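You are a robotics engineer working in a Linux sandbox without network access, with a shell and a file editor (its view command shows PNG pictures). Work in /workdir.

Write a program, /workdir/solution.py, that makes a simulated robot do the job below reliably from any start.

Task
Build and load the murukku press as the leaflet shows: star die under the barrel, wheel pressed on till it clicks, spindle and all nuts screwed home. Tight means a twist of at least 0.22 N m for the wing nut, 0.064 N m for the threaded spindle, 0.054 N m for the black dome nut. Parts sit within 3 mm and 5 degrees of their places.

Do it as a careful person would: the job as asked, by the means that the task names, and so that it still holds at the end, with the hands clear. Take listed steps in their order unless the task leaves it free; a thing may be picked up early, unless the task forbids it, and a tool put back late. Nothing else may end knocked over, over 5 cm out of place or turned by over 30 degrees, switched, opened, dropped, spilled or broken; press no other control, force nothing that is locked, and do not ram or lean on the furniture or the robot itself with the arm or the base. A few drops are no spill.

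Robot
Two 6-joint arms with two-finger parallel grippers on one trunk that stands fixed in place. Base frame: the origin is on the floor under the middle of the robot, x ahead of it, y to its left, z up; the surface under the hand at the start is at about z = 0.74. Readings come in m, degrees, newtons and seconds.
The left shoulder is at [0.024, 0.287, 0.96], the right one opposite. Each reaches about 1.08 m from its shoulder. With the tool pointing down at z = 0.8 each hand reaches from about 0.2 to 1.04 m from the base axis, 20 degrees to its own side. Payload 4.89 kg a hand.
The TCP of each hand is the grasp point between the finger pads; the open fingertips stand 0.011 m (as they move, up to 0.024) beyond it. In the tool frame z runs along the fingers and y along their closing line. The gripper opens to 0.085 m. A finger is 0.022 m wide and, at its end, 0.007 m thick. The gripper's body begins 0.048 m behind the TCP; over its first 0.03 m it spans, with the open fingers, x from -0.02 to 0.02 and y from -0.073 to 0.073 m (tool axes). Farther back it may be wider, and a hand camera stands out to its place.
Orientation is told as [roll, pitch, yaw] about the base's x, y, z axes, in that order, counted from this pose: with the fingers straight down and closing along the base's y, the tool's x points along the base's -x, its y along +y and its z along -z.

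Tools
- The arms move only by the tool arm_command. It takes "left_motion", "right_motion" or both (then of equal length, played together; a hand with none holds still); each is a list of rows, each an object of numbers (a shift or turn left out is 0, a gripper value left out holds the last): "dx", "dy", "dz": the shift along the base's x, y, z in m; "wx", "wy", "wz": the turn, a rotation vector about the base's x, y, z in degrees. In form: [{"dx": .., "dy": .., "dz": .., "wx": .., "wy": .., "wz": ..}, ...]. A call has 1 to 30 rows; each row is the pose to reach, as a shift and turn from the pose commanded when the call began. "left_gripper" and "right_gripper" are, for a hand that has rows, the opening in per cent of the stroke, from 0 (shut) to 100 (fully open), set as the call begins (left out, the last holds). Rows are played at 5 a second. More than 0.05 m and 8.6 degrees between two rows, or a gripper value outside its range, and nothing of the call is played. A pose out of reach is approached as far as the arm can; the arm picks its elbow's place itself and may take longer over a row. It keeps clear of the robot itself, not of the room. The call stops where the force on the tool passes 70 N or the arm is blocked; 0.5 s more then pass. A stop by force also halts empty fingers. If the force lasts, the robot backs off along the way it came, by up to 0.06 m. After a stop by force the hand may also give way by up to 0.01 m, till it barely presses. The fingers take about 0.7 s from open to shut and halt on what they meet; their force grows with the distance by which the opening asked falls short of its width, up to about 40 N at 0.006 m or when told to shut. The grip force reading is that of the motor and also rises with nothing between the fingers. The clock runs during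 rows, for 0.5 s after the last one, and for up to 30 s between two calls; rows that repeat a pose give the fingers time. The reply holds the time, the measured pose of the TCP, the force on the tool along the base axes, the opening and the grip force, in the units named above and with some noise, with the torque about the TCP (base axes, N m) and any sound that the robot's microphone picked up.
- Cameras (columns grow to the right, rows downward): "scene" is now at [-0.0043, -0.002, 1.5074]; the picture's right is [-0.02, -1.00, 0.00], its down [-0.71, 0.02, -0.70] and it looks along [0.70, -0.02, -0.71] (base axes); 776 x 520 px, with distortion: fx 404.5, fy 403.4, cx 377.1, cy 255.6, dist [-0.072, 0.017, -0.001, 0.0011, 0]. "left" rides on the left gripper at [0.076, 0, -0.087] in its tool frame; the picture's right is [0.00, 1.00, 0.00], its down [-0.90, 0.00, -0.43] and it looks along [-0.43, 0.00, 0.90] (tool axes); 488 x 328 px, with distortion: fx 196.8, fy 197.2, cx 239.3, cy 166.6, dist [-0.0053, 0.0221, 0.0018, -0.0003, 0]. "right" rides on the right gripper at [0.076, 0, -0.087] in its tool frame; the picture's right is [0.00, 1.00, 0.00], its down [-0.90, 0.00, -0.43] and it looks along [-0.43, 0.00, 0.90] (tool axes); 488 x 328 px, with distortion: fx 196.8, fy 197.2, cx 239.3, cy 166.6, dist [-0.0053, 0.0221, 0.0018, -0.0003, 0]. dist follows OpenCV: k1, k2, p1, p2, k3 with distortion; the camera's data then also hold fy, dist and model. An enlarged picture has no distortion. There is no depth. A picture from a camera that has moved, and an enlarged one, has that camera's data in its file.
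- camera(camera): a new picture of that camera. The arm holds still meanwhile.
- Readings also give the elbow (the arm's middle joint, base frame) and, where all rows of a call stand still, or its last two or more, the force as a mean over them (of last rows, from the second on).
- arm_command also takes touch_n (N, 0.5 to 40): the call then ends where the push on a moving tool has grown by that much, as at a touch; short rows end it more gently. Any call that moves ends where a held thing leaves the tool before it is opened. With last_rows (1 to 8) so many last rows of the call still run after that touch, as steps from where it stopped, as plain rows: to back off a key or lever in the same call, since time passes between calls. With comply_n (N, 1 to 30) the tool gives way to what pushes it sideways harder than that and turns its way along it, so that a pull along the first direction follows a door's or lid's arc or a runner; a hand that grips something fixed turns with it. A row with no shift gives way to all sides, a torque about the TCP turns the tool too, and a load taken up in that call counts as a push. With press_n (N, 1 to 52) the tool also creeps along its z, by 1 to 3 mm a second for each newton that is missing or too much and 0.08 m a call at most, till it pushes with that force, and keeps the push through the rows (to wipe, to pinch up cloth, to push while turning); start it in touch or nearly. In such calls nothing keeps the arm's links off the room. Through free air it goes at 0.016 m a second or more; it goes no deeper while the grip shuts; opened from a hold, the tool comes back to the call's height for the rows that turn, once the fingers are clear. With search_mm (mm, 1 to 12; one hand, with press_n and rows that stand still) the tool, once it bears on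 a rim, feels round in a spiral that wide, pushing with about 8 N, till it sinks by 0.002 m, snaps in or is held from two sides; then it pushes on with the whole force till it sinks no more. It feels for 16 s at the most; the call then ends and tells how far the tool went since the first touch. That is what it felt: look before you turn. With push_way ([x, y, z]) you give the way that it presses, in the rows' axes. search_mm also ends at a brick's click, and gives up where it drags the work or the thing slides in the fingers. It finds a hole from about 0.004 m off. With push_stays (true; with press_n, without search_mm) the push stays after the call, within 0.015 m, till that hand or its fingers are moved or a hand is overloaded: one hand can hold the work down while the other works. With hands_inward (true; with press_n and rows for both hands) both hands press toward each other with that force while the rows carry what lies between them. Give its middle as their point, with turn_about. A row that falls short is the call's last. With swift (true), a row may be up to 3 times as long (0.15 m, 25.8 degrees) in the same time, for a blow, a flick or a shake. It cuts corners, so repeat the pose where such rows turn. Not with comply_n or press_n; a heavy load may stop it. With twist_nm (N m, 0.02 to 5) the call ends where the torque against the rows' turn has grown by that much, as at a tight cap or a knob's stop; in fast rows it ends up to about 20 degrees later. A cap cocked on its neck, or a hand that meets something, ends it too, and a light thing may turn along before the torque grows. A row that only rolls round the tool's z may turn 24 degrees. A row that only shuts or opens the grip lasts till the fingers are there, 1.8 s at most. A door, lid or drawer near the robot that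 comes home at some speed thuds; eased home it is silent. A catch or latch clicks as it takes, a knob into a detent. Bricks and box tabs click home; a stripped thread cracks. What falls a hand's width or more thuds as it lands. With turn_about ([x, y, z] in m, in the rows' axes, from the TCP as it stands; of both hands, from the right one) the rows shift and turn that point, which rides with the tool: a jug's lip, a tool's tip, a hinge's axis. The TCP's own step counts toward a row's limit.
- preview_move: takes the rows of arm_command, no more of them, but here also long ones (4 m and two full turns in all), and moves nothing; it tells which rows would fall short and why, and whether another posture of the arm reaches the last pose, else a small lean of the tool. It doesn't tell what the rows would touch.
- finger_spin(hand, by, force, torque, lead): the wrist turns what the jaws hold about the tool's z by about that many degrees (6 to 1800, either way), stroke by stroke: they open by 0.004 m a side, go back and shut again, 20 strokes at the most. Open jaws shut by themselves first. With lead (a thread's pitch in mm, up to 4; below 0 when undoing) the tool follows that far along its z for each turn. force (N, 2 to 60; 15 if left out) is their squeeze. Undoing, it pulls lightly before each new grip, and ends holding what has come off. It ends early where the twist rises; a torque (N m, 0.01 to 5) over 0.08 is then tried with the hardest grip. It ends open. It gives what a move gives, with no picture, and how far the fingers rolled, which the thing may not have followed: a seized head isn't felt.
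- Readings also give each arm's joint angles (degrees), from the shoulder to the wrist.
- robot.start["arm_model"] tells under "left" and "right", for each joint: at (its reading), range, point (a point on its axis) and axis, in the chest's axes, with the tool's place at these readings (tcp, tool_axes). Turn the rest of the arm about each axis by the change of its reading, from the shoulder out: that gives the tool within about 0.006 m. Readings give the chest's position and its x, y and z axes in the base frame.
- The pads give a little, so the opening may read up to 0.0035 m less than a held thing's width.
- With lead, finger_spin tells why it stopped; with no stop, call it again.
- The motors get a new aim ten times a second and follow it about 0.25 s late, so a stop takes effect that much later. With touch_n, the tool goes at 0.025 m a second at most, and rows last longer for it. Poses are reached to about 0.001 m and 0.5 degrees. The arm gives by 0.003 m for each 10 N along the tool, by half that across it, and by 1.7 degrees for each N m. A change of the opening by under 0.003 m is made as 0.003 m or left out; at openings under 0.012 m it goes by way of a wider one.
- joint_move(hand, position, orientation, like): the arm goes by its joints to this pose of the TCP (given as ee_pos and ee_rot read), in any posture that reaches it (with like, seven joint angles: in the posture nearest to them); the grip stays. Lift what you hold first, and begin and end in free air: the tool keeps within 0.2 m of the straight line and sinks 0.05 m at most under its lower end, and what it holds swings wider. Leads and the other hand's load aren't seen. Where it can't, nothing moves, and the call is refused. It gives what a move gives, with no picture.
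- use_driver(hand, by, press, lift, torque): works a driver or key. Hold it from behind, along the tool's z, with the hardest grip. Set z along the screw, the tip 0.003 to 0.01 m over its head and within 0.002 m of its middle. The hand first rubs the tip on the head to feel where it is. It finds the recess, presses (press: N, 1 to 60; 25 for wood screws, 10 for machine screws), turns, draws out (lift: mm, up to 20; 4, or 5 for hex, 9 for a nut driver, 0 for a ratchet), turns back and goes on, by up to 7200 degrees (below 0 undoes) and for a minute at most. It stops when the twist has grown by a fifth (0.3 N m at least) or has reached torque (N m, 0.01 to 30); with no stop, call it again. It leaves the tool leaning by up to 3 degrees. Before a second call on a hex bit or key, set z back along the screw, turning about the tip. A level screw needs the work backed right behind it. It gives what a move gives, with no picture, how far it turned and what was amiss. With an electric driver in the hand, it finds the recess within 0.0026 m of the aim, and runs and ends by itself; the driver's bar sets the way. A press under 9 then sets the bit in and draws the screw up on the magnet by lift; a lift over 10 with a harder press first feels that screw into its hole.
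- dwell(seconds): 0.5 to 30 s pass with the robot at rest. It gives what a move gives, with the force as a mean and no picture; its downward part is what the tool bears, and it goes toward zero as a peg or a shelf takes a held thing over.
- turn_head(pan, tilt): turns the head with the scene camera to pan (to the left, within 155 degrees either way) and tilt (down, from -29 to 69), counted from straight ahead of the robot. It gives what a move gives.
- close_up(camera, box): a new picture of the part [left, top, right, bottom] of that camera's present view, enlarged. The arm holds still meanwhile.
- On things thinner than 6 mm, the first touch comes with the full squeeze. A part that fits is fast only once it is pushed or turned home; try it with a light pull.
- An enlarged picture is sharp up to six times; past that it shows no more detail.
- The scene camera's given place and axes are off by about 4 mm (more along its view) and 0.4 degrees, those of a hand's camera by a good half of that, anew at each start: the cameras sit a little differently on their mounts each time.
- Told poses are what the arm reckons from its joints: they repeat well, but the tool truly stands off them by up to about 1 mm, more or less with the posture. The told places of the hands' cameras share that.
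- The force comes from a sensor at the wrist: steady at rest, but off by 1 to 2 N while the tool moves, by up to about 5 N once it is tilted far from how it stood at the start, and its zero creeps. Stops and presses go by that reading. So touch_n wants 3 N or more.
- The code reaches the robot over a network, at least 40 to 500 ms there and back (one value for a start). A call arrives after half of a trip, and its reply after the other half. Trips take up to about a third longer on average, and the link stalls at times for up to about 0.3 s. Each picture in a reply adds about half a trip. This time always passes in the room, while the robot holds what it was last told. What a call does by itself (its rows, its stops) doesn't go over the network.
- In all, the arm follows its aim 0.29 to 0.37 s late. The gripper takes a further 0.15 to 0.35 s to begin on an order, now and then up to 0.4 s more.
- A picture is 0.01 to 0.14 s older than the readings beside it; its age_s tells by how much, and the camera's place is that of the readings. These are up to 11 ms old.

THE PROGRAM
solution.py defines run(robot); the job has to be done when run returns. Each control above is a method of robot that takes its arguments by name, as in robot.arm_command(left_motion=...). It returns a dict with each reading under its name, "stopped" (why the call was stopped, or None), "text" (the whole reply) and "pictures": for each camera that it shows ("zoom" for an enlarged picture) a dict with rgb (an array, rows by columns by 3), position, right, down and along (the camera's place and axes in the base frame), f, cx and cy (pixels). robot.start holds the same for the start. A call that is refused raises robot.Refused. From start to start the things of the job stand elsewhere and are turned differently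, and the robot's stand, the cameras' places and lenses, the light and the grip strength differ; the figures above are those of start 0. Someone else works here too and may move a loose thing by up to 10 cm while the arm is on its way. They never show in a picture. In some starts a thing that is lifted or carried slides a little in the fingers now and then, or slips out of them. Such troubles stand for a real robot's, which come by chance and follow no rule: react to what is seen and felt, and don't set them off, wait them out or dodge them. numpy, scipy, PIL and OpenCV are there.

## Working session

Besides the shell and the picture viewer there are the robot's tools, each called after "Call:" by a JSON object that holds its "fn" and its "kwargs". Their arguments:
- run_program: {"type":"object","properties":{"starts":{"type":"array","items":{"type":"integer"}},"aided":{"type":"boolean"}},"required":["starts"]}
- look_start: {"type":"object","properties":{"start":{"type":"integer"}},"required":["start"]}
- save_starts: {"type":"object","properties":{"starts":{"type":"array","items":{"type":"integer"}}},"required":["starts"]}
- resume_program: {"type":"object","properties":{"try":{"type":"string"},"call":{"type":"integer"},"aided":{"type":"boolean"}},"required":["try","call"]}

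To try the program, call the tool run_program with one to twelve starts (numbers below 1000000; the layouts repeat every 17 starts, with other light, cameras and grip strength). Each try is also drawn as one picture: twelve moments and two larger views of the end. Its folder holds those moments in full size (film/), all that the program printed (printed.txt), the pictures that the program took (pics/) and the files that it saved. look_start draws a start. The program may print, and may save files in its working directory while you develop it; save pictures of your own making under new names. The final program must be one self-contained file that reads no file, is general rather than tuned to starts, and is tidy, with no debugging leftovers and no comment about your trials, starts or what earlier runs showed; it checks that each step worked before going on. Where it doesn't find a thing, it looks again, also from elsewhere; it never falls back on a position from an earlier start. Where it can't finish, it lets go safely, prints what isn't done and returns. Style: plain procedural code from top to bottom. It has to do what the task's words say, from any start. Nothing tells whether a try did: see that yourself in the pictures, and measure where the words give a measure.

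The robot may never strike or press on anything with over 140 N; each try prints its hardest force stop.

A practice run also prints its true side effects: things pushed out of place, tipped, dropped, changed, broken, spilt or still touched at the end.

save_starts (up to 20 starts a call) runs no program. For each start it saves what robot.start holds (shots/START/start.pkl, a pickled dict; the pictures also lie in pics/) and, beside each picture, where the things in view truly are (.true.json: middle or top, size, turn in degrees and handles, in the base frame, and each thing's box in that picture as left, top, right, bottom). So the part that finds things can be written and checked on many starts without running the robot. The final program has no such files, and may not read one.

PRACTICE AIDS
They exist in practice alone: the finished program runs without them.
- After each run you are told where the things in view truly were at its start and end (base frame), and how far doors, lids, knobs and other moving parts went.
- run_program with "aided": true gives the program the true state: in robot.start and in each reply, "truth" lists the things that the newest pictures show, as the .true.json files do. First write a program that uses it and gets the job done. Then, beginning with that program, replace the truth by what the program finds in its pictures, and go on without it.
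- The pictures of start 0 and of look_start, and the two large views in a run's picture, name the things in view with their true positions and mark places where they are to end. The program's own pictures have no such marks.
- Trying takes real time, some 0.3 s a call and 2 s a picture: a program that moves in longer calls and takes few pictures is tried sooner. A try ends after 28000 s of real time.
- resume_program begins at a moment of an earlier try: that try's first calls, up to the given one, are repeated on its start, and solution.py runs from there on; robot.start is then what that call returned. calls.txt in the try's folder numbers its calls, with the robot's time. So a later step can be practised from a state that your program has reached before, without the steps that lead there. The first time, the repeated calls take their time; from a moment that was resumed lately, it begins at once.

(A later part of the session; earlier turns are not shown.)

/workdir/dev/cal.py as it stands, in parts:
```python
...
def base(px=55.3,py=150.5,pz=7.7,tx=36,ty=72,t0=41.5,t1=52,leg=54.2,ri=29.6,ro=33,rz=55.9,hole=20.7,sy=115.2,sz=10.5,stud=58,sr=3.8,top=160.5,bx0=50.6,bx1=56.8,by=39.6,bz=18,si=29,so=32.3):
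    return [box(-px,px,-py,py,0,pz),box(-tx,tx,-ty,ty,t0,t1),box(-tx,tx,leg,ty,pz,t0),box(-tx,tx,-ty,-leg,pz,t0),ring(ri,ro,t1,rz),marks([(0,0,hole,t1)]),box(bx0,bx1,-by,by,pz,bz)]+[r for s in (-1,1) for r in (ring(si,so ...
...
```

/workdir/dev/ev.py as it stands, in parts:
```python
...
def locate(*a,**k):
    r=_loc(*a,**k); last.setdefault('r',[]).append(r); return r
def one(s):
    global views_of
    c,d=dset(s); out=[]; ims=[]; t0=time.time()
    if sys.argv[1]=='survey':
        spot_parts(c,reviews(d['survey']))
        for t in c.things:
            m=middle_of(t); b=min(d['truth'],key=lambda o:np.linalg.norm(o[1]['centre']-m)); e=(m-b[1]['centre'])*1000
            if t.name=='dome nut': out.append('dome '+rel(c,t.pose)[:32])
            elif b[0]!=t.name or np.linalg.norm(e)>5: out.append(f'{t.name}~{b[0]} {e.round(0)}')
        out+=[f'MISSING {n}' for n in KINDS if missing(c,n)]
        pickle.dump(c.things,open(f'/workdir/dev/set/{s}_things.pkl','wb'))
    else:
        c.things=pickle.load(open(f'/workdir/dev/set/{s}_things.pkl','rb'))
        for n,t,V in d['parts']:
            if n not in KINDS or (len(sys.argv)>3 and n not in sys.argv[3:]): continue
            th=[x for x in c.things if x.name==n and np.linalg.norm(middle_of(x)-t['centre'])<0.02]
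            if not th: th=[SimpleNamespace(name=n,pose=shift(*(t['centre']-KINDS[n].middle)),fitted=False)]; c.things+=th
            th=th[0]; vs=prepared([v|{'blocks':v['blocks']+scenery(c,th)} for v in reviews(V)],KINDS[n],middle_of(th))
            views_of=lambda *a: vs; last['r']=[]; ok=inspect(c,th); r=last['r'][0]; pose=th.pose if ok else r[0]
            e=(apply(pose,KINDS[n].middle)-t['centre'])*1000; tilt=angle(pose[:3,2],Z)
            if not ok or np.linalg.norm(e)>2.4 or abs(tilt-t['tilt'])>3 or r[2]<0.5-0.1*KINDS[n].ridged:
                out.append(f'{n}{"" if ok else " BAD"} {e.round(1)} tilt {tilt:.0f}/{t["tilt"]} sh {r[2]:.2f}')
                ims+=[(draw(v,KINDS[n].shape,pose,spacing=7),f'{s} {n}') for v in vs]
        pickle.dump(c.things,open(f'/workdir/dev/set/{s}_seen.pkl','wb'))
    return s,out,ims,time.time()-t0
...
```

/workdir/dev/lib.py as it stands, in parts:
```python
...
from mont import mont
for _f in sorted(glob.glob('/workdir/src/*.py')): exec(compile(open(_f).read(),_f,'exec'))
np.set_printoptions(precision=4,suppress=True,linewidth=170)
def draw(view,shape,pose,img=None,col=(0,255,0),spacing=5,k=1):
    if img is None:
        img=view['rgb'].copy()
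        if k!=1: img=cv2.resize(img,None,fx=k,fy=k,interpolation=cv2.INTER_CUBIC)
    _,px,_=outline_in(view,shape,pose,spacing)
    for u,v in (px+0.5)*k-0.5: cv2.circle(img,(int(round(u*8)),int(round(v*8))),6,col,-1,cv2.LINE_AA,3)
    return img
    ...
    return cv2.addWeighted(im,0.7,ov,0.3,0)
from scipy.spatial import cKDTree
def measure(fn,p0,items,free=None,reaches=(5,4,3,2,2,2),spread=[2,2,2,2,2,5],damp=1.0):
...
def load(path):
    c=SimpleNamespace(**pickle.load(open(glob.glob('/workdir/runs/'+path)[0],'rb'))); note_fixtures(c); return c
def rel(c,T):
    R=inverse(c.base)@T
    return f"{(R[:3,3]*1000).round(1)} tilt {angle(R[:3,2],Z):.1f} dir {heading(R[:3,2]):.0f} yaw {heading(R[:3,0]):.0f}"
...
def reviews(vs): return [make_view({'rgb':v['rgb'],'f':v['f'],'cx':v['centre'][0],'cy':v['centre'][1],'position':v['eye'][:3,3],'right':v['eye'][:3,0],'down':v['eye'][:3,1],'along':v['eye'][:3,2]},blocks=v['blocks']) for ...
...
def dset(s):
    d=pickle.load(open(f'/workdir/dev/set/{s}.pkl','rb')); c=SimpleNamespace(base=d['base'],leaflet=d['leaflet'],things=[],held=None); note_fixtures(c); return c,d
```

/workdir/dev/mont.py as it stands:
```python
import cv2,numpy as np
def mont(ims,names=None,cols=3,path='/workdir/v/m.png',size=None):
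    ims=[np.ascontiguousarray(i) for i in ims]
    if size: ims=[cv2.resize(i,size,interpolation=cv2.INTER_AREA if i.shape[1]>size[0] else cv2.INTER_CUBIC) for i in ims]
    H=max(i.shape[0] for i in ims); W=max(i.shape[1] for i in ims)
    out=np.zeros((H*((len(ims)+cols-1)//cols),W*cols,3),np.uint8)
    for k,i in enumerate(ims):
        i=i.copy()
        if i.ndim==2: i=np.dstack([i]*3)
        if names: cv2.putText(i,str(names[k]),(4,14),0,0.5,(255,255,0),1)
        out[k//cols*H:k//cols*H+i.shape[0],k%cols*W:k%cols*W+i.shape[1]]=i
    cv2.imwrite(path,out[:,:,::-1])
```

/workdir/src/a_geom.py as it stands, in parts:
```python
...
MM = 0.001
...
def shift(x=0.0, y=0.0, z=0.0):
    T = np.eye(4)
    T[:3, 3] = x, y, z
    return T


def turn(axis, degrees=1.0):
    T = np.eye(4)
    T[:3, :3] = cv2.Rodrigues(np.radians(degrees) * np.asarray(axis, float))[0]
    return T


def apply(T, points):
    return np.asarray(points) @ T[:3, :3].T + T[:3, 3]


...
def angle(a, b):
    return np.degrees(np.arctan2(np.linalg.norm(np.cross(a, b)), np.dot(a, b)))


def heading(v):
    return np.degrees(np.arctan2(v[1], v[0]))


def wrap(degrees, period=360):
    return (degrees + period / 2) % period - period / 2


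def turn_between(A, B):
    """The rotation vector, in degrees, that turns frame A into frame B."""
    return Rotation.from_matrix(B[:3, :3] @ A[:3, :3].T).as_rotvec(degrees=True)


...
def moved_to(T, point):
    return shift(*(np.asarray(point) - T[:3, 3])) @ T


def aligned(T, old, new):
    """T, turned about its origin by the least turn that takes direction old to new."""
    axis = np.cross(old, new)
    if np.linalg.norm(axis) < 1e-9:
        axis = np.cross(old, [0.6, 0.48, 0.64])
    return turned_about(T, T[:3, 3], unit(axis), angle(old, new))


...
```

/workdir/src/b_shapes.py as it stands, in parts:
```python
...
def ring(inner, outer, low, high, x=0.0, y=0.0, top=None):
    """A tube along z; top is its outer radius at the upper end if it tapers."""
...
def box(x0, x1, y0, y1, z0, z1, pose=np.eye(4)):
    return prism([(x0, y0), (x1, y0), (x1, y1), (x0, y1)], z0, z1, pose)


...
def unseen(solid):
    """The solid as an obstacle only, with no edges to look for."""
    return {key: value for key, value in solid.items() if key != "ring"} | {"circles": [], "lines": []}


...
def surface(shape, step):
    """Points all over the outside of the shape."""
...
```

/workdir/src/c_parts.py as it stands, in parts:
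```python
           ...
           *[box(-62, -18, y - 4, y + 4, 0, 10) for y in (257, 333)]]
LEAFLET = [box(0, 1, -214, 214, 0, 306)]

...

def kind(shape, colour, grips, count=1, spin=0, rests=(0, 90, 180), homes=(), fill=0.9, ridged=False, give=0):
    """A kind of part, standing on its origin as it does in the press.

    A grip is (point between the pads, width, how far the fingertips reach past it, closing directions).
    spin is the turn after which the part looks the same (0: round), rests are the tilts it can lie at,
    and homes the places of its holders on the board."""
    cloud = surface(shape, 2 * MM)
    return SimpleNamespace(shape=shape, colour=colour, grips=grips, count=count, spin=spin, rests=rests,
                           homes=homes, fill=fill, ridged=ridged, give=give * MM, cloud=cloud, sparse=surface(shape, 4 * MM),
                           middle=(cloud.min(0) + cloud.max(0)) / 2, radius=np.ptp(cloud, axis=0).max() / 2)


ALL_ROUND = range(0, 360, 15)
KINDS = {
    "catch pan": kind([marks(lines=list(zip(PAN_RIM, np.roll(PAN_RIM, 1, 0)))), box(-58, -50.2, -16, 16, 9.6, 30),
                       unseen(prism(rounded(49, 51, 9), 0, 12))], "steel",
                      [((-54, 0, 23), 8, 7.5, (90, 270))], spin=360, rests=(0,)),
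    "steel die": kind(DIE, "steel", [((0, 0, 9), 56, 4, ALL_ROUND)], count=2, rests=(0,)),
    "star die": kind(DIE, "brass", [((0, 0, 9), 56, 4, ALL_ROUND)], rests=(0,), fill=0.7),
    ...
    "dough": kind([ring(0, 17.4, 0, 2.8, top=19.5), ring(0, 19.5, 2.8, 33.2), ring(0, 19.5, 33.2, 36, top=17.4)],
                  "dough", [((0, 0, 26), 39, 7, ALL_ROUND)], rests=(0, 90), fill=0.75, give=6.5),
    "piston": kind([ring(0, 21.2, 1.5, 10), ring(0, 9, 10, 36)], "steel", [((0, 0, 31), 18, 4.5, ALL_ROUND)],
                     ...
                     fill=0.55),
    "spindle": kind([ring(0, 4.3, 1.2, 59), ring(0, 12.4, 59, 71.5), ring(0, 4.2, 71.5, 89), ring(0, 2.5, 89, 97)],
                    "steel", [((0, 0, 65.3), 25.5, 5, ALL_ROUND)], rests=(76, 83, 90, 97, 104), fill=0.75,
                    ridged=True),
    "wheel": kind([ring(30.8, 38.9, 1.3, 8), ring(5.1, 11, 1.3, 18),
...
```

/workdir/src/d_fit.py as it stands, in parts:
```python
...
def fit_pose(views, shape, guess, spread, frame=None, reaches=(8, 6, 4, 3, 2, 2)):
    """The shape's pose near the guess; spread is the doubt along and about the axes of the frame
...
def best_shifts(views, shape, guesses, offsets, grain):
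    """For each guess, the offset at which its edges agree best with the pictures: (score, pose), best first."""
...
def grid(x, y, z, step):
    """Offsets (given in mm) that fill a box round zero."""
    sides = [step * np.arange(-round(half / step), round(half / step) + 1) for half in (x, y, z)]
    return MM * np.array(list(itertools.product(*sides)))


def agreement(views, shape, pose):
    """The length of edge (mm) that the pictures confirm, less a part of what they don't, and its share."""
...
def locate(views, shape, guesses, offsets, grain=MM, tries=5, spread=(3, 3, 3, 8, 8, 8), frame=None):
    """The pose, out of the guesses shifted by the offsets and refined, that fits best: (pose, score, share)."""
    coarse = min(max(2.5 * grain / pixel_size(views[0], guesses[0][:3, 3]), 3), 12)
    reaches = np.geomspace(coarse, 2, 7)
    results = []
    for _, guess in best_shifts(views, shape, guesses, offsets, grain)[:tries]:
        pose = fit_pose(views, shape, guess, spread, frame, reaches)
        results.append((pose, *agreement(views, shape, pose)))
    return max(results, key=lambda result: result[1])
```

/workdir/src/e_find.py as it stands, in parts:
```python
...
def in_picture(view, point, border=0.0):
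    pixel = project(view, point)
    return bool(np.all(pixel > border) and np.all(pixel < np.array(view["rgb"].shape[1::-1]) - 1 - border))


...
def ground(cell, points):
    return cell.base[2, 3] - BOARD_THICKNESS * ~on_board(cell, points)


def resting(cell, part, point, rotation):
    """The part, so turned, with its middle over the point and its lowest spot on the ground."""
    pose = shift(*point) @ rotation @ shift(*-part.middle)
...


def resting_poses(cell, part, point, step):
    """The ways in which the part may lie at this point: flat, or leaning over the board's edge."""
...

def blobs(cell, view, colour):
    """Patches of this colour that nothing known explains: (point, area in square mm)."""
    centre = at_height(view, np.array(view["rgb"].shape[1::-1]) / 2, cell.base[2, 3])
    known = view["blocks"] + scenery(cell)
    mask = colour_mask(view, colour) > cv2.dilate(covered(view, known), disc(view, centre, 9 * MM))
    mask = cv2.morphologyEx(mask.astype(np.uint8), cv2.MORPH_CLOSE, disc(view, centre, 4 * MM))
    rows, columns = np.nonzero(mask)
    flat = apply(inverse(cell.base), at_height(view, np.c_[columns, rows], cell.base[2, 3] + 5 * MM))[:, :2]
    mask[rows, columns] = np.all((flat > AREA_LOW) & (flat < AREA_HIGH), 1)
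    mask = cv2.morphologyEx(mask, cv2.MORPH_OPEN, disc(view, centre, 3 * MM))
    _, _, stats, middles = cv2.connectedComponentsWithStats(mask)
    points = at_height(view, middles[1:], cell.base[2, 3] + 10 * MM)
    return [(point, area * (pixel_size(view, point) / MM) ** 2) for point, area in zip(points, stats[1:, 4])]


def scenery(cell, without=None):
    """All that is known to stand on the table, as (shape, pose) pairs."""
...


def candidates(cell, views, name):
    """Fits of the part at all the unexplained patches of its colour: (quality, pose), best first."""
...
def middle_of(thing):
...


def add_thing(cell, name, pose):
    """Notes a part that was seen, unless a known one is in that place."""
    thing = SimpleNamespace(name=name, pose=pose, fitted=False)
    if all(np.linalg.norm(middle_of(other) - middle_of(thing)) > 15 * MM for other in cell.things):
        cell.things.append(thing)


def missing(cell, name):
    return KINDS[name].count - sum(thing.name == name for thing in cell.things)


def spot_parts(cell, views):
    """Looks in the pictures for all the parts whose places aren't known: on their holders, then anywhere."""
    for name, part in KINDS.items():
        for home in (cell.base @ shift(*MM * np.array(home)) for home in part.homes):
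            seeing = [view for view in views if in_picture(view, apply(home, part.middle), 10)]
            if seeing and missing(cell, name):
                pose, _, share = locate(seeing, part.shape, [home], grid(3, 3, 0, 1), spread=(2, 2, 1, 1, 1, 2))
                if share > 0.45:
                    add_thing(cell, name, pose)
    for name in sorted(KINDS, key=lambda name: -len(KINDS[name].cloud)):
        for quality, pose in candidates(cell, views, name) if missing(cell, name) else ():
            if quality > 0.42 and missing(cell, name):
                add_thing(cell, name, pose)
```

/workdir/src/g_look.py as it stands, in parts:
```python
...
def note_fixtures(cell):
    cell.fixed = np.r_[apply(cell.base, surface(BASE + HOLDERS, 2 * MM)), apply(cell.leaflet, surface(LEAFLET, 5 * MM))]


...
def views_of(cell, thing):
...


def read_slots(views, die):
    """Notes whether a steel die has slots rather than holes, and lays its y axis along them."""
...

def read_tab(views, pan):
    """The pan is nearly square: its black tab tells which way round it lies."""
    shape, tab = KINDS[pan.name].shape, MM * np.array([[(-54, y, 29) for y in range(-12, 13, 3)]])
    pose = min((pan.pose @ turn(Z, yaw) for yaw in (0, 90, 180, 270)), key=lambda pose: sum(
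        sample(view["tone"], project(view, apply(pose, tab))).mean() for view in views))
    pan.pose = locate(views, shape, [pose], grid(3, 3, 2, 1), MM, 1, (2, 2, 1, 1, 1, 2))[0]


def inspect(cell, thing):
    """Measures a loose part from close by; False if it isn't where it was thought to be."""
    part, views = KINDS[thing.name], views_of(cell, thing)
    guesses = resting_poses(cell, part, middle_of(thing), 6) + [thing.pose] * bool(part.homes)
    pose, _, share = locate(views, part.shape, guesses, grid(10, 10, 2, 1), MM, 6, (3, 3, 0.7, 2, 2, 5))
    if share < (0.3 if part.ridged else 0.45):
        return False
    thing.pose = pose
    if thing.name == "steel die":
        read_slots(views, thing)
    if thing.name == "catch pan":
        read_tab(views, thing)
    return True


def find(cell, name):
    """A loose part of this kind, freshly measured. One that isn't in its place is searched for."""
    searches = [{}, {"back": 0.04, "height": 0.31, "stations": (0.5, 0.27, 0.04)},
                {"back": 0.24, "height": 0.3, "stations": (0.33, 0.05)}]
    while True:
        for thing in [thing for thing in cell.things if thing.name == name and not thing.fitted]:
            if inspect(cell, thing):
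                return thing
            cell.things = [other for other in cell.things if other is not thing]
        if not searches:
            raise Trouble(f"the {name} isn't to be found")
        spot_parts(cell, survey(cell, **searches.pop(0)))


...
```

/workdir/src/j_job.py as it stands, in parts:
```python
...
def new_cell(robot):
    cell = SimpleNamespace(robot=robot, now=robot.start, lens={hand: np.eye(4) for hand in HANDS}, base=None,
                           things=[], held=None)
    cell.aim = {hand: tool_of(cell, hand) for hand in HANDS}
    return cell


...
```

```bash
cd /workdir && W=260 dev/lg 025 | head -70
```

```text
[412|758s] locate in_fingers wing nut [-28.1 57.5 168. ] tilt 0.9 dir 5 yaw -170 share 0.71 moved 3.2mm 0.7deg 0.0s
[412|758s] slid 0.74 [-1.91 -0.41 -0.28] [-0.13 -0.38 0.1 ]
[412|758s] base off [-0.73 -0.67 0.06] [0.66 0. 0. 0.29 0.37 0. 0. 0. 0. 0. 0. 0. 0. ]
[414|761s] > arm r 5 {'touch_n': 4} [ 1.3 57.7 187.4] [ -0.3 0.5 -169.7] F [ 0.5 -0.8 -0.1] T [ 0.04 0.27 -0.02] w 15.9 32.4 stopped in row 4 (right hand): TOUCH
[415|762s] > arm r 2 {'touch_n': 4} [ 1.3 57.9 186.6] [ -0.3 0.5 -169.7] F [ 1.2 -0.2 2.9] T [ 0.04 0.22 -0.01] w 15.9 32.6 
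[416|763s] > arm r 25 {'twist_nm': 0.25, 'press_n': 5, 'push_way': [0, 0, -1]} [ -0.6 57.6 185.6] [-0.2 0.5 10.3] F [ 3.6 -2.8 5. ] T [0.08 0.11 0.02] w 15.9 32.6 
[416|769s] stroke 180 180 [ 1.2 57.4 157.4] tilt 0.2 dir 162 yaw 10 None [0.08, 0.11, 0.02]
[418|772s] pull [-0.2, 5.4]
[421|776s] > arm r 11 {'twist_nm': 0.2, 'gripper': 0.0} [ -2. 57.3 183.8] [-0.2 0.8 9.9] F [-2.1 -3.2 0.6] T [0.07 0.26 0.02] w 15.9 33.2 
[421|780s] stroke 180 360 [ -0.3 57.1 155.6] tilt 0.2 dir 46 yaw 10 None [0.07, 0.26, 0.02]
[423|784s] > arm r 11 {'twist_nm': 0.2, 'gripper': 0.0} [ -2.1 57.2 183.6] [-0.2 0.8 10.2] F [-0.5 -2.4 0.2] T [ 0.17 0.12 -0.02] w 15.9 32.4 
[423|787s] stroke 180 540 [ -0.4 57. 155.4] tilt 0.2 dir 47 yaw 10 None [0.17, 0.12, -0.02]
[425|790s] > arm r 11 {'twist_nm': 0.2, 'gripper': 0.0} [ -1.8 57.1 182.7] [-0.1 0.7 10. ] F [0.8 0.9 0.1] T [0.1 0.11 0. ] w 15.9 32.3 
[425|794s] stroke 180 720 [ -0.1 56.9 154.5] tilt 0.0 dir -5 yaw 10 None [0.1, 0.11, 0.0]
[427|797s] > arm r 11 {'twist_nm': 0.2, 'gripper': 0.0} [ -1.7 57.2 182. ] [ 0. 0.7 10.1] F [1.7 1.4 0.3] T [0.1 0.24 0.01] w 15.9 33.4 
[427|801s] stroke 180 900 [ 0. 57.1 153.8] tilt 0.1 dir -66 yaw 10 None [0.1, 0.24, 0.01]
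[429|804s] > arm r 11 {'twist_nm': 0.2, 'gripper': 0.0} [ -1.9 57.1 181.8] [-0.1 0.5 10. ] F [ 0.4 -0.2 -0.2] T [ 0.12 0.14 -0.02] w 15.9 33.0 
[429|808s] stroke 180 1081 [ -0.1 57. 153.6] tilt 0.2 dir -168 yaw 10 None [0.12, 0.14, -0.02]
[431|811s] > arm r 11 {'twist_nm': 0.2, 'gripper': 0.0} [ -1.7 57.1 180.8] [ 0. 0.6 10.1] F [0.5 1.1 0.8] T [0.16 0.17 0. ] w 15.9 32.5 
[431|815s] stroke 180 1261 [ 0.1 57. 152.6] tilt 0.1 dir -114 yaw 10 None [0.16, 0.17, 0.0]
[433|818s] > arm r 11 {'twist_nm': 0.2, 'gripper': 0.0} [ -1.8 57.1 180.6] [-0.1 0.7 10.2] F [-2.9 0. 1.3] T [0.07 0.14 0.03] w 15.9 32.9 
[433|822s] stroke 180 1441 [ -0.1 57. 152.4] tilt 0.0 dir -4 yaw 10 None [0.07, 0.14, 0.03]
[435|825s] > arm r 11 {'twist_nm': 0.2, 'gripper': 0.0} [ -1.9 57.2 179.9] [ 0. 0.9 10.2] F [-2.1 -0.4 0.7] T [0.1 0.17 0.02] w 15.9 33.4 
[435|828s] stroke 180 1621 [ -0.3 57.1 151.7] tilt 0.3 dir -15 yaw 10 None [0.1, 0.17, 0.02]
[437|832s] > arm r 11 {'twist_nm': 0.2, 'gripper': 0.0} [ -1.8 57.1 178.9] [-0.1 0.4 10. ] F [0.6 0.8 0.3] T [0.13 0.15 0.03] w 15.9 33.3 
[437|835s] stroke 180 1801 [ 0.1 57. 150.7] tilt 0.3 dir -169 yaw 10 None [0.13, 0.15, 0.03]
[439|839s] > arm r 11 {'twist_nm': 0.2, 'gripper': 0.0} [ -1.9 57. 178.4] [-0.2 0.6 10.1] F [-2.5 -1. 0.4] T [0.16 0.28 0. ] w 15.9 33.0 
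[439|843s] stroke 180 1981 [ -0.1 56.8 150.2] tilt 0.1 dir 138 yaw 10 None [0.16, 0.28, 0.0]
[441|847s] > arm r 9 {'twist_nm': 0.2, 'gripper': 0.0} [ -2. 56. 177.6] [ 0. 0.9 36.7] F [-3.3 -1.4 1. ] T [0.1 0.29 0.03] w 15.9 32.8 
[441|850s] stroke 153 2135 [ -0.5 56.7 149.4] tilt 0.3 dir 16 yaw 37 None [0.1, 0.29, 0.03]
[442|850s] > arm r 1 {'gripper': 0.0} [ -2. 56. 177.6] [ 0. 0.9 36.6] F [-2.4 -1.5 1. ] T [0.05 0.29 0.01] w 15.9 32.8 
[443|851s] > arm r 30 {'twist_nm': 0.3} [ -1.9 57.9 177.9] [ 0. 1. -18.2] F [-1.7 -0.4 -0.3] T [0.07 0.35 0.14] w 16.3 32.6 
[444|858s] > arm r 30 {'twist_nm': 0.3} [ -0.5 58.1 177.5] [ 0. 0.8 -60.1] F [ 1.6 -0.4 0. ] T [0.04 0.21 0.15] w 16.6 33.0 stopped in row 23 (right hand): the torque grew by the amount asked
[444|864s] stroke 250 2232 [ -0.1 56.4 149.3] tilt 0.2 dir -110 yaw -60 stopped in row 23 (r [0.04, 0.21, 0.15]
[445|864s] > arm r 1 {'gripper': 28.013} [ -0.5 58.1 177.5] [ 0. 0.8 -60.1] F [ 1.3 -0.1 0.1] T [ 0.01 0.2 -0.01] w 24.1 0.0 
[450|872s] locate seated wing nut [ 0.5 57.8 148.7] tilt 0.6 dir -91 yaw 148 share 0.67 moved 2.0mm 0.6deg 0.3s
[450|872s] True
[454|878s] locate inspect spindle [ 6.4 -330.6 6.6] tilt 83.5 dir -172 yaw -82 share 0.51 moved 60.9mm 80.4deg 3.0s
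[454|878s] plan right 2.57 [ -72.3 -342.1 27.7] tilt 121.5 dir 8 yaw 8 -> [ -6. -10.4 220.5] tilt 155.0 dir 60 yaw -120
[456|888s] > arm r 1 {} [-110.1 -347.2 51.5] [ 0.1 58.3 -171.8] F [-1.7 -0.2 1.6] T [0.01 0.03 0. ] w 39.2 0.1 
[457|889s] locate pick spindle [ 5.2 -331.5 6.4] tilt 83.3 dir -172 yaw -82 share 0.53 moved 1.5mm 0.2deg 0.0s
[458|889s] > arm r 12 {'touch_n': 5} [ -73.1 -343.2 27.7] [ 0.1 58.3 -171.8] F [-2.4 -1. 1.3] T [ 0.06 -0.07 0.09] w 39.2 0.0 
[459|892s] > arm r 1 {'gripper': 0.0} [ -73.1 -343.2 27.8] [ 0.2 58.3 -171.8] F [-1.9 -1.1 1.4] T [ 0.08 -0.08 0.12] w 25.5 32.7 
[460|894s] locate in_fingers spindle [ 6.6 -331.5 4.9] tilt 83.5 dir -171 yaw -81 share 0.35 moved 2.1mm 0.5deg 0.0s
[465|911s] locate in_fingers spindle [-25.6 0.6 168.4] tilt 0.3 dir -44 yaw -130 share 0.25 moved 2.2mm 0.2deg 0.0s
[465|911s] slid 0.44 [0.23 0.74 0.17] [-0.49 -0.3 0.18]
[465|911s] base off [-0.96 -0.69 0.02] [0.56 0.35 0. 0.48 0.77 0. 0. 0. 0. 0.73 0. 0. 0.57 0. ]
[467|913s] > arm r 6 {'touch_n': 4} [ 8.4 -8.6 240.7] [ 0. -25.2 140. ] F [ 1.9 -1.4 1.5] T [ 0.11 0.2 -0.03] w 25.5 32.5 stopped in row 4 (right hand): TOUCH
[468|914s] > arm r 3 {'touch_n': 4} [ 8.5 -8.7 240.7] [ 0. -25.2 140. ] F [ 1.9 -2. 2.2] T [ 0.15 0.16 -0.06] w 25.5 33.1 stopped in row 2 (right hand): TOUCH
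[469|916s] > arm r 3 {'press_n': 8, 'search_mm': 5, 'push_way': [0, 0, -1]} [ 9.9 -13.6 238.4] [ -0.9 -24.6 138.5] F [6.2 1.2 8.2] T [ 0.3 0.02 -0.09] w 25.5 32.5 the right tool went since the first touch: [0.0014, -0.0049, -0.002]
[470|933s] > arm r 3 {'touch_n': 10} [ 9.7 -14. 238.5] [ -0.9 -24.6 138.5] F [ 2.9 -0.9 1.1] T [0.05 0.26 0.02] w 25.5 32.8 stopped in row 3 (right hand): TOUCH
[470|934s] Traceback (most recent call last):
 File "solution.py", line 1580, in run
 File "solution.py", line 1590, in dev_main
 File "solution.py", line 1362, in screw_in
 File "solution.py", line 1336, in start_thread
 File "solution.py", line 1240, in lower
<run_path>.Trouble: the spindle doesn't go in
```

```bash
cd /workdir
cat > /tmp/a.py <<'E'
exec(open('/workdir/dev/lib.py').read())
for s in range(1,17):
    c,d=dset(s)
    print(s,[ (n[:4],t['tilt'],(np.array(t['centre'])*1000-np.r_[c.base[:2,3]*1000,752]).round(1).tolist()) for n,t in d['truth'] if n in('spindle','wing nut')])
print(d['truth'][0])
E
OMP_NUM_THREADS=1 python3 /tmp/a.py
```

```text
1 [('wing', 90, [48.5, -311.5, 8.0]), ('wing', 90, [-168.5, -188.5, 8.0]), ('spin', 83, [-36.5, -321.5, 11.0])]
2 [('wing', 90, [-198.7, -173.1, 8.0]), ('wing', 90, [109.3, -243.1, 8.0]), ('spin', 83, [20.3, -249.1, 11.0])]
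3 [('wing', 90, [95.7, -261.7, 8.0]), ('wing', 83, [21.7, -441.7, -3.0]), ('spin', 83, [-39.3, -336.7, 11.0])]
4 [('wing', 90, [-190.7, 51.2, 8.0]), ('wing', 90, [-178.7, -47.8, 8.0]), ('spin', 91, [-112.7, -192.8, 13.0])]
5 [('wing', 90, [99.0, -274.0, 8.0]), ('wing', 83, [-239.0, -307.0, -2.0]), ('spin', 83, [90.0, -153.0, 11.0])]
6 [('wing', 90, [-106.4, 44.1, 8.0]), ('wing', 90, [-165.4, -119.9, 8.0]), ('spin', 83, [93.6, -408.9, 11.0])]
7 [('wing', 90, [-122.4, -45.8, 8.0]), ('wing', 90, [-214.4, -228.8, 8.0]), ('spin', 97, [123.6, -406.8, 4.0])]
8 [('wing', 90, [108.7, -109.1, 8.0]), ('wing', 90, [-164.3, -312.1, 8.0]), ('spin', 83, [90.7, -324.1, 11.0])]
9 [('wing', 90, [89.8, -55.1, 8.0]), ('wing', 90, [-4.2, -360.1, 8.0]), ('spin', 83, [78.8, -331.1, 11.0])]
10 [('wing', 0, [121.8, -212.7, -2.0]), ('wing', 90, [84.8, -63.7, 8.0]), ('spin', 76, [-217.2, -327.7, 10.0])]
11 [('wing', 90, [28.4, -279.7, 8.0]), ('wing', 90, [-186.6, -302.7, 8.0]), ('spin', 71, [108.4, -303.7, 8.0])]
12 [('wing', 90, [-217.8, -41.5, 8.0]), ('wing', 89, [123.2, -176.5, -3.0]), ('spin', 83, [-74.8, -401.5, 11.0])]
13 [('wing', 90, [-237.4, -428.8, -4.0]), ('wing', 90, [-164.4, -257.8, 8.0]), ('spin', 83, [98.6, -352.8, 11.0])]
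14 [('wing', 90, [-221.7, -42.3, 8.0]), ('wing', 90, [-97.7, -54.3, 8.0]), ('spin', 83, [17.3, -305.3, 11.0])]
15 [('wing', 90, [11.5, -323.4, 8.0]), ('wing', 90, [-210.5, -212.4, 8.0]), ('spin', 71, [108.5, -59.4, 8.0])]
16 [('wing', 90, [105.9, -50.1, 8.0]), ('wing', 90, [-217.1, -268.1, 8.0]), ('spin', 90, [-138.1, -423.1, 6.0])]
('catch pan', {'name': 'catch pan', 'centre': [0.653, 0.391, 0.767], 'size': [0.104, 0.108, 0.03], 'yaw': -174.0, 'tilt': 0, 'foot_top_z': [0.752, 0.782]})
```

```bash
cd /workdir && python3 - <<'E'
def sub(f,*pairs):
    p='/workdir/src/'+f; s=open(p).read()
    for a,b in zip(pairs[::2],pairs[1::2]):
        assert s.count(a)==1,(f,a,s.count(a)); s=s.replace(a,b)
    open(p,'w').write(s)
sub('a_geom.py','from scipy.spatial import cKDTree','from scipy.spatial import ConvexHull, cKDTree')
sub('c_parts.py','''    cloud = surface(shape, 2 * MM)
    return SimpleNamespace(shape=shape, colour=colour, grips=grips, count=count, spin=spin, rests=rests,
                           homes=homes, fill=fill, ridged=ridged, give=give * MM, cloud=cloud, sparse=surface(shape, 4 * MM),
                           middle=(cloud.min(0) + cloud.max(0)) / 2, radius=np.ptp(cloud, axis=0).max() / 2)
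''','''    cloud, sparse = (np.r_[points, points[points[:, 2] < points[:, 2].min() + 1e-6] * (0.95, 0.95, 0)]
                     for points in (surface(shape, 2 * MM), surface(shape, 4 * MM)))
    hull = ConvexHull(np.concatenate([loop for solid in shape for loop in solid.get("loops", ())] + [cloud[cloud[:, 2] == 0]]))
    return SimpleNamespace(shape=shape, colour=colour, grips=grips, count=count, spin=spin, rests=rests, homes=homes,
                           fill=fill, ridged=ridged, give=give * MM, cloud=cloud, faces=hull.equations,
                           sparse=np.r_[sparse, hull.points[hull.vertices]],
                           middle=(cloud.min(0) + cloud.max(0)) / 2, radius=np.ptp(cloud, axis=0).max() / 2)
''','''ring(0, 4.2, 71.5, 89), ring(0, 2.5, 89, 97)],
                    "steel", [((0, 0, 65.3), 25.5, 5, ALL_ROUND)], rests=(76, 83, 90, 97, 104), fill=0.75,
                    ridged=True),''','''ring(0, 4.2, 71.5, 89), ring(0, 2.5, 89, 97),
                     unseen(ring(0, 5, 1.2, 59))], "steel", [((0, 0, 65.3), 25.5, 5, ALL_ROUND)],
                    rests=(69, 76, 83, 90, 97, 104), fill=0.75, ridged=True),''')
sub('d_fit.py','''    results = []
    for _, guess in best_shifts(views, shape, guesses, offsets, grain)[:tries]:
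        pose = fit_pose(views, shape, guess, spread, frame, reaches)
        results.append((pose, *agreement(views, shape, pose)))
    return max(results, key=lambda result: result[1])
''','''    starts = []
    for _, guess in best_shifts(views, shape, guesses, offsets, grain):
        if len(starts) < 2 or all(np.linalg.norm(turn_between(guess, other)) > 14 for other in starts):
            starts.append(guess)
        if len(starts) == tries:
            break
    poses = [fit_pose(views, shape, guess, spread, frame, reaches) for guess in starts]
    return max(((pose, *agreement(views, shape, pose)) for pose in poses), key=lambda result: result[1])
''')
sub('e_find.py','''def blobs(cell''','''def tumbled_poses(cell, part, point):
    """The part at this point, turned every way."""
    step = np.clip(np.degrees(3.5 * MM / part.radius), 8, 20)
    return [resting(cell, part, point, turn(Z, yaw) @ turn(X, tilt) @ turn(Z, roll))
            for tilt in np.arange(step / 2, 180, step) for roll in np.arange(0, part.spin or 1, 30)
            for yaw in np.arange(0, 360, step / np.sin(np.radians(tilt)))]


def settled(cell, part, pose):
    """The pose of a part that lies on level ground, with the small errors in its height and slope taken out."""
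    facing = -part.faces[:, :3] @ pose[2, :3]
    foot = part.faces[np.argmax(facing / -(part.faces @ np.r_[part.middle, 1])), :3]
    down, middle = pose[:3, :3] @ foot, apply(pose, part.middle)
    level = resting(cell, part, middle, aligned(moved_to(pose, (0, 0, 0)), down, -Z))
    points = apply(level, part.sparse)
    feet = points[points[:, 2] < points[:, 2].min() + 0.5 * MM]
    near = angle(down, -Z) < 5 and np.linalg.norm(apply(level, part.middle) - middle) < 3 * MM
    return level if near and np.all(feet[:, 2] - ground(cell, feet) < MM) else pose


def blobs(cell''')
s=open('/workdir/src/e_find.py').read()
s=s[:s.index('def add_thing(')]+'''def missing(cell, name):
    return KINDS[name].count - sum(thing.name == name for thing in cell.things)


def add_thing(cell, thing):
    """Notes a part if one of its kind is missing and no other is in its place."""
    if missing(cell, thing.name) and all(np.linalg.norm(middle_of(other) - middle_of(thing)) > 15 * MM
                                         for other in cell.things):
        cell.things.append(thing)


def spot_parts(cell, views):
    """Finds the loose parts in the pictures: on their holders, then anywhere. For those that don't show
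    clearly, what was known before counts for more than a faint likeness."""
    def loose(name, pose):
        return SimpleNamespace(name=name, pose=pose, fitted=False)

    before, faint = [thing for thing in cell.things if not thing.fitted], []
    cell.things = [thing for thing in cell.things if thing.fitted]
    for name, part in KINDS.items():
        for home in (cell.base @ shift(*MM * np.array(home)) for home in part.homes):
            seeing = [view for view in views if in_picture(view, apply(home, part.middle), 10)]
            if seeing and missing(cell, name):
                pose, _, share = locate(seeing, part.shape, [home], grid(3, 3, 0, 1), spread=(2, 2, 1, 1, 1, 2))
                if share > 0.45:
                    add_thing(cell, loose(name, pose))
    for name in sorted(KINDS, key=lambda name: -KINDS[name].radius * (0.8 if name == "barrel" else 1)):
        for quality, pose in candidates(cell, views, name) if missing(cell, name) else ():
            if quality > 0.42:
                add_thing(cell, loose(name, pose))
            elif quality > 0.15:
                faint.append((quality, loose(name, pose)))
    for thing in before + [thing for _, thing in sorted(faint, key=lambda pair: -pair[0])]:
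        if all(np.linalg.norm(middle_of(thing) - point) > 10 * MM for name, point in cell.mistaken if name == thing.name):
            add_thing(cell, thing)
'''
open('/workdir/src/e_find.py','w').write(s)
s=open('/workdir/src/g_look.py').read()
s=s[:s.index('def read_tab(')]+'''def read_tab(views, pan):
    """The pan is nearly square: its black tab tells which way round it lies."""
    shape = KINDS[pan.name].shape
    poses = [locate(views, shape, [pan.pose @ turn(Z, yaw)], grid(3, 3, 2, 1), MM, 1, (2, 2, 1, 1, 1, 2))[0]
             for yaw in (0, 90, 180, 270)]
    pan.pose = max(poses, key=lambda pose: agreement(views, shape[1:2], pose)[0])


def inspect(cell, thing):
    """Measures a loose part from close by; False if it isn't where it was thought to be."""
    part, views, middle = KINDS[thing.name], views_of(cell, thing), middle_of(thing)
    guesses = resting_poses(cell, part, middle, 6) + [thing.pose]
    pose, score, share = locate(views, part.shape, guesses, grid(10, 10, 2, 1), MM, 6, (3, 3, 0.7, 2, 2, 5))
    if share < part.clear + 0.17:
        other = locate(views, part.shape, tumbled_poses(cell, part, middle), grid(14, 14, 10, 1), MM, 8)
        if other[1] > score + 0.15 * abs(score):
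            pose, score, share = other
    if share < part.clear:
        return False
    thing.pose = pose
    if thing.name == "steel die":
        read_slots(views, thing)
    if thing.name == "catch pan":
        read_tab(views, thing)
    thing.pose = settled(cell, part, thing.pose)
    return True


'''+s[s.index('def find(cell'):]
open('/workdir/src/g_look.py','w').write(s)
sub('g_look.py','''            cell.things = [other for other in cell.things if other is not thing]
''','''            cell.things = [other for other in cell.things if other is not thing]
            cell.mistaken.append((name, middle_of(thing)))
''')
sub('c_parts.py','ridged=False, give=0):','ridged=False, give=0, clear=0.45):','fill=fill, ridged=ridged,','fill=fill, ridged=ridged, clear=clear,',
 'fill=0.75, ridged=True)','fill=0.75, ridged=True, clear=0.3)','fill=0.75, give=6.5)','fill=0.75, give=6.5, clear=0.3)')
sub('j_job.py','things=[], held=None)','things=[], mistaken=[], held=None)')
E
sed -i 's/things=\[\],held=None)/things=[],mistaken=[],held=None)/' dev/lib.py
cat > dev/sub.py <<'E'
def sub(f,*pairs):
    p='/workdir/src/'+f; s=open(p).read()
    for a,b in zip(pairs[::2],pairs[1::2]):
        assert s.count(a)==1,(f,a,s.count(a)); s=s.replace(a,b)
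    open(p,'w').write(s)
def swap(f,start,end,new):
    "replace from the text start up to (not including) the text end; end None = end of file"
    p='/workdir/src/'+f; s=open(p).read(); i=s.index(start); j=len(s) if end is None else s.index(end,i+1)
    open(p,'w').write(s[:i]+new+s[j:])
E
python3 - <<'E'
exec(open('/workdir/dev/sub.py').read())
s=open('/workdir/dev/ev.py').read()
s=s.replace("r=last['r'][0]; pose","r=max(last['r'][:2],key=lambda r:r[1]) if n!='catch pan' else last['r'][0]; pose")
s=s.replace("or r[2]<0.5-0.1*KINDS[n].ridged:","or r[2]<KINDS[n].clear+0.05 or (n=='catch pan' and abs(wrap(heading(pose[:3,0])-t['yaw']-90))>5):")
s=s.replace('''sh {r[2]:.2f}')''','''sh {r[2]:.2f} n{len(last["r"])}')''')
open('/workdir/dev/ev.py','w').write(s)
E
time OMP_NUM_THREADS=1 python3 dev/ev.py survey all
```

```text
1 36s spindle~spindle [ 0. -1.  6.]; dome [-132.7 -120.8    1.8] tilt 1.3 
2 36s catch pan~catch pan [ 0.  5. -4.]; dough~dough [-5. -1.  2.]; dome [  66.5 -476.7  -10. ] tilt 1.1 
3 33s catch pan~catch pan [-5. -3. -3.]; wing nut~wing nut [-6.  0. 12.]; dome [-228.8 -310.5    0.3] tilt 0.5 ; spindle~piston [182.  -9. -10.]
4 45s catch pan~star die [164.  37.  -1.]; dome [  62.3 -425.7    1.5] tilt 1.4 
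5 33s catch pan~catch pan [-9.  1.  2.]; dome [-144.4   24.9   -0. ] tilt 0.2 
6 24s spindle~spindle [ 4.  1. -5.]; dome [-225.7 -426.3   -3.6] tilt 1.0 
7 30s catch pan~catch pan [-1. -9. -3.]; dome [-163.8 -213.4    0.2] tilt 0.6 
8 38s catch pan~catch pan [-5.  3. -3.]; dome [-160.7   69.1   -1.1] tilt 0.7 
9 23s dome [ 124.2 -273.4    2.7] tilt 62.1
10 38s wing nut~wing nut [-5.  6.  3.]; dome [ -57.1 -279.6   -0.4] tilt 0.6 
11 44s dome [-213.4 -471.7    2.7] tilt 178.
12 37s steel die~steel die [-6.  2.  6.]; wing nut~wing nut [-9. -2.  5.]; dome [-117.2  -19.     0.7] tilt 0.3 
13 33s spindle~spindle [ 5.  1. -4.]; dome [-132.4  -81.9    0.5] tilt 0.5 
14 29s dome [  97.6 -176.3    2.6] tilt 2.1 
15 29s dome [-203.9 -443.6  -13. ] tilt 0.9 
16 49s dome [  14.7 -344.1   -0.6] tilt 0.3 
real	4m57.794s
user	9m15.889s
sys	0m0.658s
```

```bash
cd /workdir && cat > /tmp/a.py <<'E'
exec(open('/workdir/dev/lib.py').read())
from multiprocessing import Pool
cv2.setNumThreads(1)
def one(s):
    c,d=dset(s); V=reviews(d['survey']); out=[]
    c.things=[t for t in pickle.load(open(f'/workdir/dev/set/{s}_things.pkl','rb')) if KINDS[t.name].homes]
    for n,p in KINDS.items():
        if not missing(c,n): continue
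        r=[]
        for q,pose in candidates(c,V,n)[:4]:
            m=apply(pose,p.middle); b=min(d['truth'],key=lambda o:np.linalg.norm(o[1]['centre']-m)); e=np.linalg.norm(m-b[1]['centre'])*1000
            if q>0.2: r.append(f"{q:.2f}"+('*' if b[0]==n and e<12 else f"({b[0][:5]}{e:.0f})"))
        out.append(n[:5]+' '+' '.join(r))
    return s,out
with Pool(2) as P:
    for s,o in P.imap(one,[3,4,10,15,2,9,12,16]): print(s,' | '.join(o),flush=True)
E
time OMP_NUM_THREADS=1 python3 /tmp/a.py
```

```text
3 catch 0.74* 0.71* 0.33* | steel 0.75* 0.72* 0.37(catch44) 0.36(catch38) | star  0.86* 0.41(barre43) 0.24(barre28) | barre 0.77* 0.77* 0.69(star 26) | dough 0.59* 0.50* | pisto 0.71* 0.51(steel13) 0.50(catch38) 0.48(catch38) | wing  0.66(wing 13) 0.64* 0.55* 0.45(star 17) | spind 0.41(pisto182) 0.41* 0.36(catch47) 0.31(sleev272) | wheel 0.83* | dome  0.51(wheel177)
4 catch 0.67(star 168) 0.63* 0.55* 0.48* | steel 0.80* 0.74* 0.57* 0.55* | star  0.84* 0.61(barre41) 0.27(barre29) 0.26(barre26) | barre 0.79* 0.70* 0.70* 0.34(star 22) | dough 0.72* 0.71* | pisto 0.69* 0.59(steel12) 0.52(catch52) 0.50(catch50) | wing  0.77* 0.77* 0.49(barre44) 0.42(star 17) | spind 0.69* 0.63* 0.36(star 158) 0.28(catch49) | wheel 0.83* 0.83* | dome  0.77(sleev163)
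10 catch 0.83* 0.76* 0.35(catch18) 0.28(dough95) | steel 0.88* 0.76* 0.76* 0.40(catch38) | star  0.82* 0.58* 0.22(barre42) | barre 0.83(star 29) 0.63(star 22) 0.55* 0.54* | dough 0.72* 0.72* | pisto 0.73* 0.71* 0.59(steel18) 0.52(steel18) | wing  0.71* 0.47(star 19) 0.43* 0.34(barre24) | spind 0.56* 0.44(dough133) 0.43(catch50) 0.35(catch42) | wheel 0.89* 0.64* | dome  0.86(washe40) 0.45(barre19) 0.30(catch48)
15 catch 0.85* 0.77* 0.62* | steel 0.81* 0.77* 0.73* 0.72* | star  0.85* 0.78* | barre 0.81(star 28) 0.76(star 24) 0.43* 0.42* | dough 0.76* | pisto 0.62* 0.56(steel17) 0.50(steel24) 0.48(steel13) | wing  0.72* 0.67* 0.48(star 15) 0.40(star 19) | spind 0.53* 0.36(catch40) 0.24(catch49) 0.24(catch46) | wheel 0.80* | dome  0.78(wheel182) 0.38(catch50) 0.24(barre25) 0.23(barre25)
2 catch 0.59* | steel 0.89* 0.68* 0.65* 0.35(catch35) | star  0.81* 0.62(barre33) 0.35(barre29) | barre 0.64* 0.63* 0.34(star 23) | dough 0.52* 0.52* | pisto 0.76* 0.75* 0.64(steel11) 0.51(steel12) | wing  0.88* 0.68* 0.41(star 19) 0.25(barre23) | spind 0.57* 0.27(catch46) 0.23(catch47) | wheel 0.87* 0.87* | dome  0.85(wheel119) 0.55(barre19) 0.32(catch50)
9 catch 0.86* 0.75* 0.56* | steel 0.77* 0.69* 0.38(catch40) 0.37(catch40) | star  0.79* 0.24(barre40) 0.21(barre39) | barre 0.43* 0.41* 0.29(star 23) 0.25* | dough 0.76* | pisto 0.79* 0.66(steel15) 0.42(catch36) 0.41(catch44) | wing  0.77* 0.68* 0.66* 0.38(star 19) | spind 0.55* 0.38(catch49) 0.31(pisto26) 0.31(catch35) | wheel 0.84* 0.84* | dome  0.46(barre22) 0.46(barre19) 0.26(spind67) 0.25(spind68)
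12 catch 0.83* 0.80* 0.46(wing 229) | steel 0.81* 0.46* 0.43(pisto167) 0.32(catch37) | star  0.64* 0.60* 0.24(barre28) 0.24(barre28) | barre 0.84* 0.84* 0.35(star 26) 0.31(star 22) | dough 0.57* | pisto 0.76* 0.61(steel13) 0.49(pisto156) 0.46(steel7) | wing  0.73* 0.55* 0.38(barre46) 0.37(barre46) | spind 0.77* 0.76* 0.46(barre131) 0.39(pisto188) | wheel 0.90* 0.90* | dome  0.79(wing 103)
16 catch 0.71* 0.59* | steel 0.85* 0.80* 0.68* 0.61* | star  0.85* 0.23(barre28) 0.23(barre28) | barre 0.82* 0.82* 0.34(star 30) | dough 0.78* | pisto 0.78* 0.77* 0.67(barre212) 0.63(steel16) | wing  0.83* 0.75* 0.49(star 18) 0.27(barre30) | spind 0.74* 0.44(barre145) 0.39(wing 160) 0.31(barre206) | wheel 0.88* 0.87* | dome  0.72(washe86)
real	3m40.853s
user	6m56.659s
sys	0m0.550s
```

```bash
cd /workdir && cat > /tmp/a.py <<'E'
exec(open('/workdir/dev/lib.py').read())
ims=[];names=[]
for s,n in ((4,'catch pan'),(3,'spindle')):
    c,d=dset(s); V=reviews(d['survey'])
    t=[t for t in pickle.load(open(f'/workdir/dev/set/{s}_things.pkl','rb')) if t.name==n][0]; print(rel(c,t.pose),rel(c,c.leaflet))
    for v in V:
        if in_picture(v,middle_of(t),0): ims.append(draw(v,LEAFLET,c.leaflet,draw(v,KINDS[n].shape,t.pose),(255,0,0))); names.append(f'{s} {n}')
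mont(ims,names,cols=2,size=(600,400))
E
OMP_NUM_THREADS=1 python3 /tmp/a.py
```

```text
[226.3 324.6 -10. ] tilt 1.1 dir 175 yaw -164 [219.  135.4  -5.4] tilt 34.1 dir 16 yaw 18
[260.  320.3  -4.2] tilt 76.2 dir -121 yaw -31 [238.3 215.8 -11.2] tilt 31.1 dir -18 yaw -17
```

View /workdir/v/m.png

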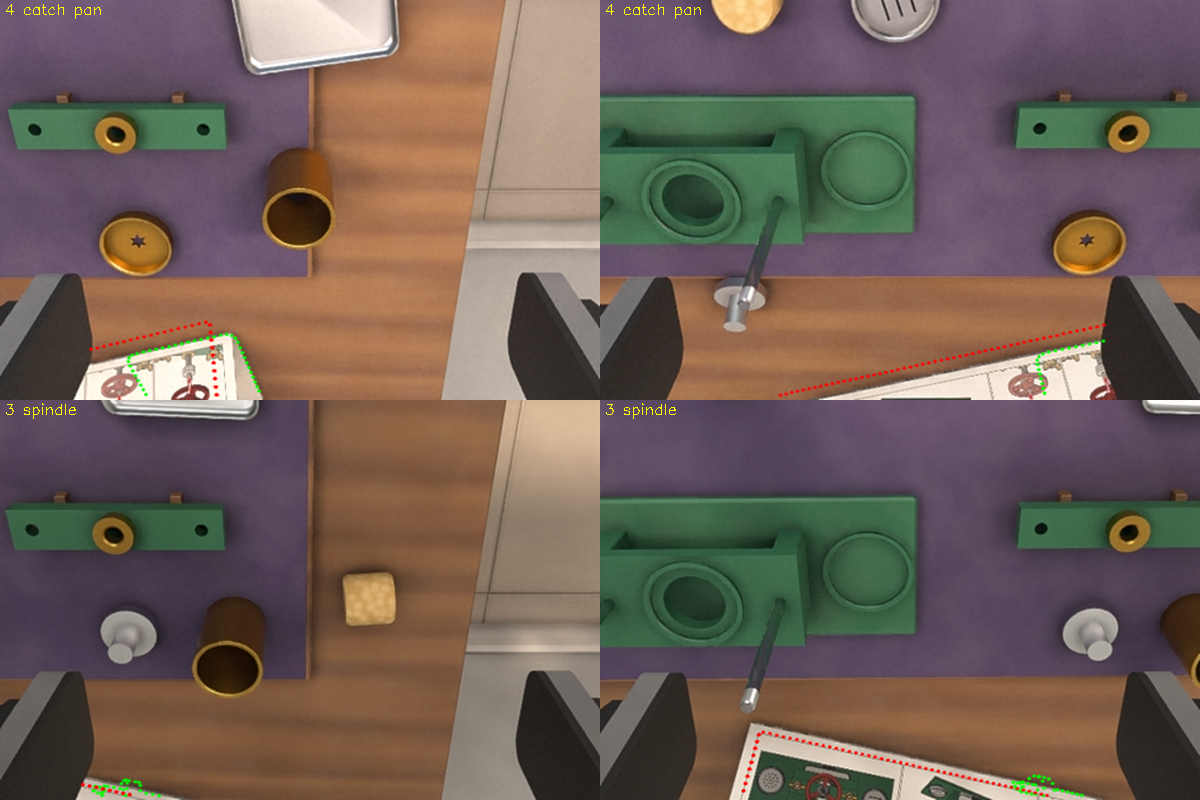

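```bash
cd /workdir && python3 - <<'E'
exec(open('/workdir/dev/sub.py').read())
sub('c_parts.py','LEAFLET = [box(0, 1, -214, 214, 0, 306)]','LEAFLET, LEAFLET_ROOM = [box(0, 1, -214, 214, 0, 306)], [box(-10, 10, -250, 250, -15, 325)]')
sub('e_find.py','known = view["blocks"] + scenery(cell)\n','known = view["blocks"] + scenery(cell) + [(LEAFLET_ROOM, cell.leaflet @ shift(-10 * MM))]\n')
sub('g_look.py','surface(LEAFLET, 5 * MM)','surface(LEAFLET_ROOM, 7 * MM)')
E
OMP_NUM_THREADS=1 python3 dev/ev.py survey 3,4; time OMP_NUM_THREADS=1 python3 dev/ev.py close all
```

```text
3 32s catch pan~catch pan [-5. -3. -3.]; wing nut~wing nut [-6.  0. 12.]; dome [-228.8 -310.5    0.3] tilt 0.5 
4 42s dome [  62.3 -425.7    1.5] tilt 1.4 
1 70s dough [1.6 0.3 2.6] tilt 0/0 sh 0.47 n2; piston [ 0.5 -0.1  2.6] tilt 0/0 sh 0.78 n1; steel die [ 0.6 -0.1  2.6] tilt 0/0 sh 0.57 n2; barrel [-0.5  1.1  3.1] tilt 90/90 sh 0.64 n1; sleeve [0.1 0.9 2.6] tilt 0/0 sh 0.80 n1; sleeve [0.5 1.  2.6] tilt 0/0 sh 0.76 n1; spindle [1.  1.8 2.6] tilt 83/83 sh 0.56 n1; steel die [0.6 0.4 3.2] tilt 163/18 sh 0.61 n2
2 42s dough BAD [ 0.  -1.   0.9] tilt 89/90 sh 0.27 n2
3 98s 
4 46s 
5 75s steel die [0.1 0.1 0.7] tilt 174/0 sh 0.61 n2
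6 37s 
7 76s 
8 48s wing nut [ 0.7 -0.3  2.4] tilt 89/90 sh 0.66 n1; washer [ 0.9 -0.1  1.5] tilt 5/0 sh 0.63 n2; spindle [0.6 0.3 3.1] tilt 84/83 sh 0.45 n2
9 37s 
10 33s 
11 34s 
12 45s 
13 23s 
14 64s sleeve [ 3.6 -1.8 -0. ] tilt 0/0 sh 0.64 n2; dome nut [0.5 0.2 3.2] tilt 1/0 sh 0.67 n1; piston [ 0.5  1.8 -0. ] tilt 0/0 sh 0.50 n2
15 31s sleeve [ 5.7 -1.6  1.2] tilt 172/0 sh 0.60 n2
16 23s 
real	6m36.832s
user	12m59.690s
sys	0m2.702s
```

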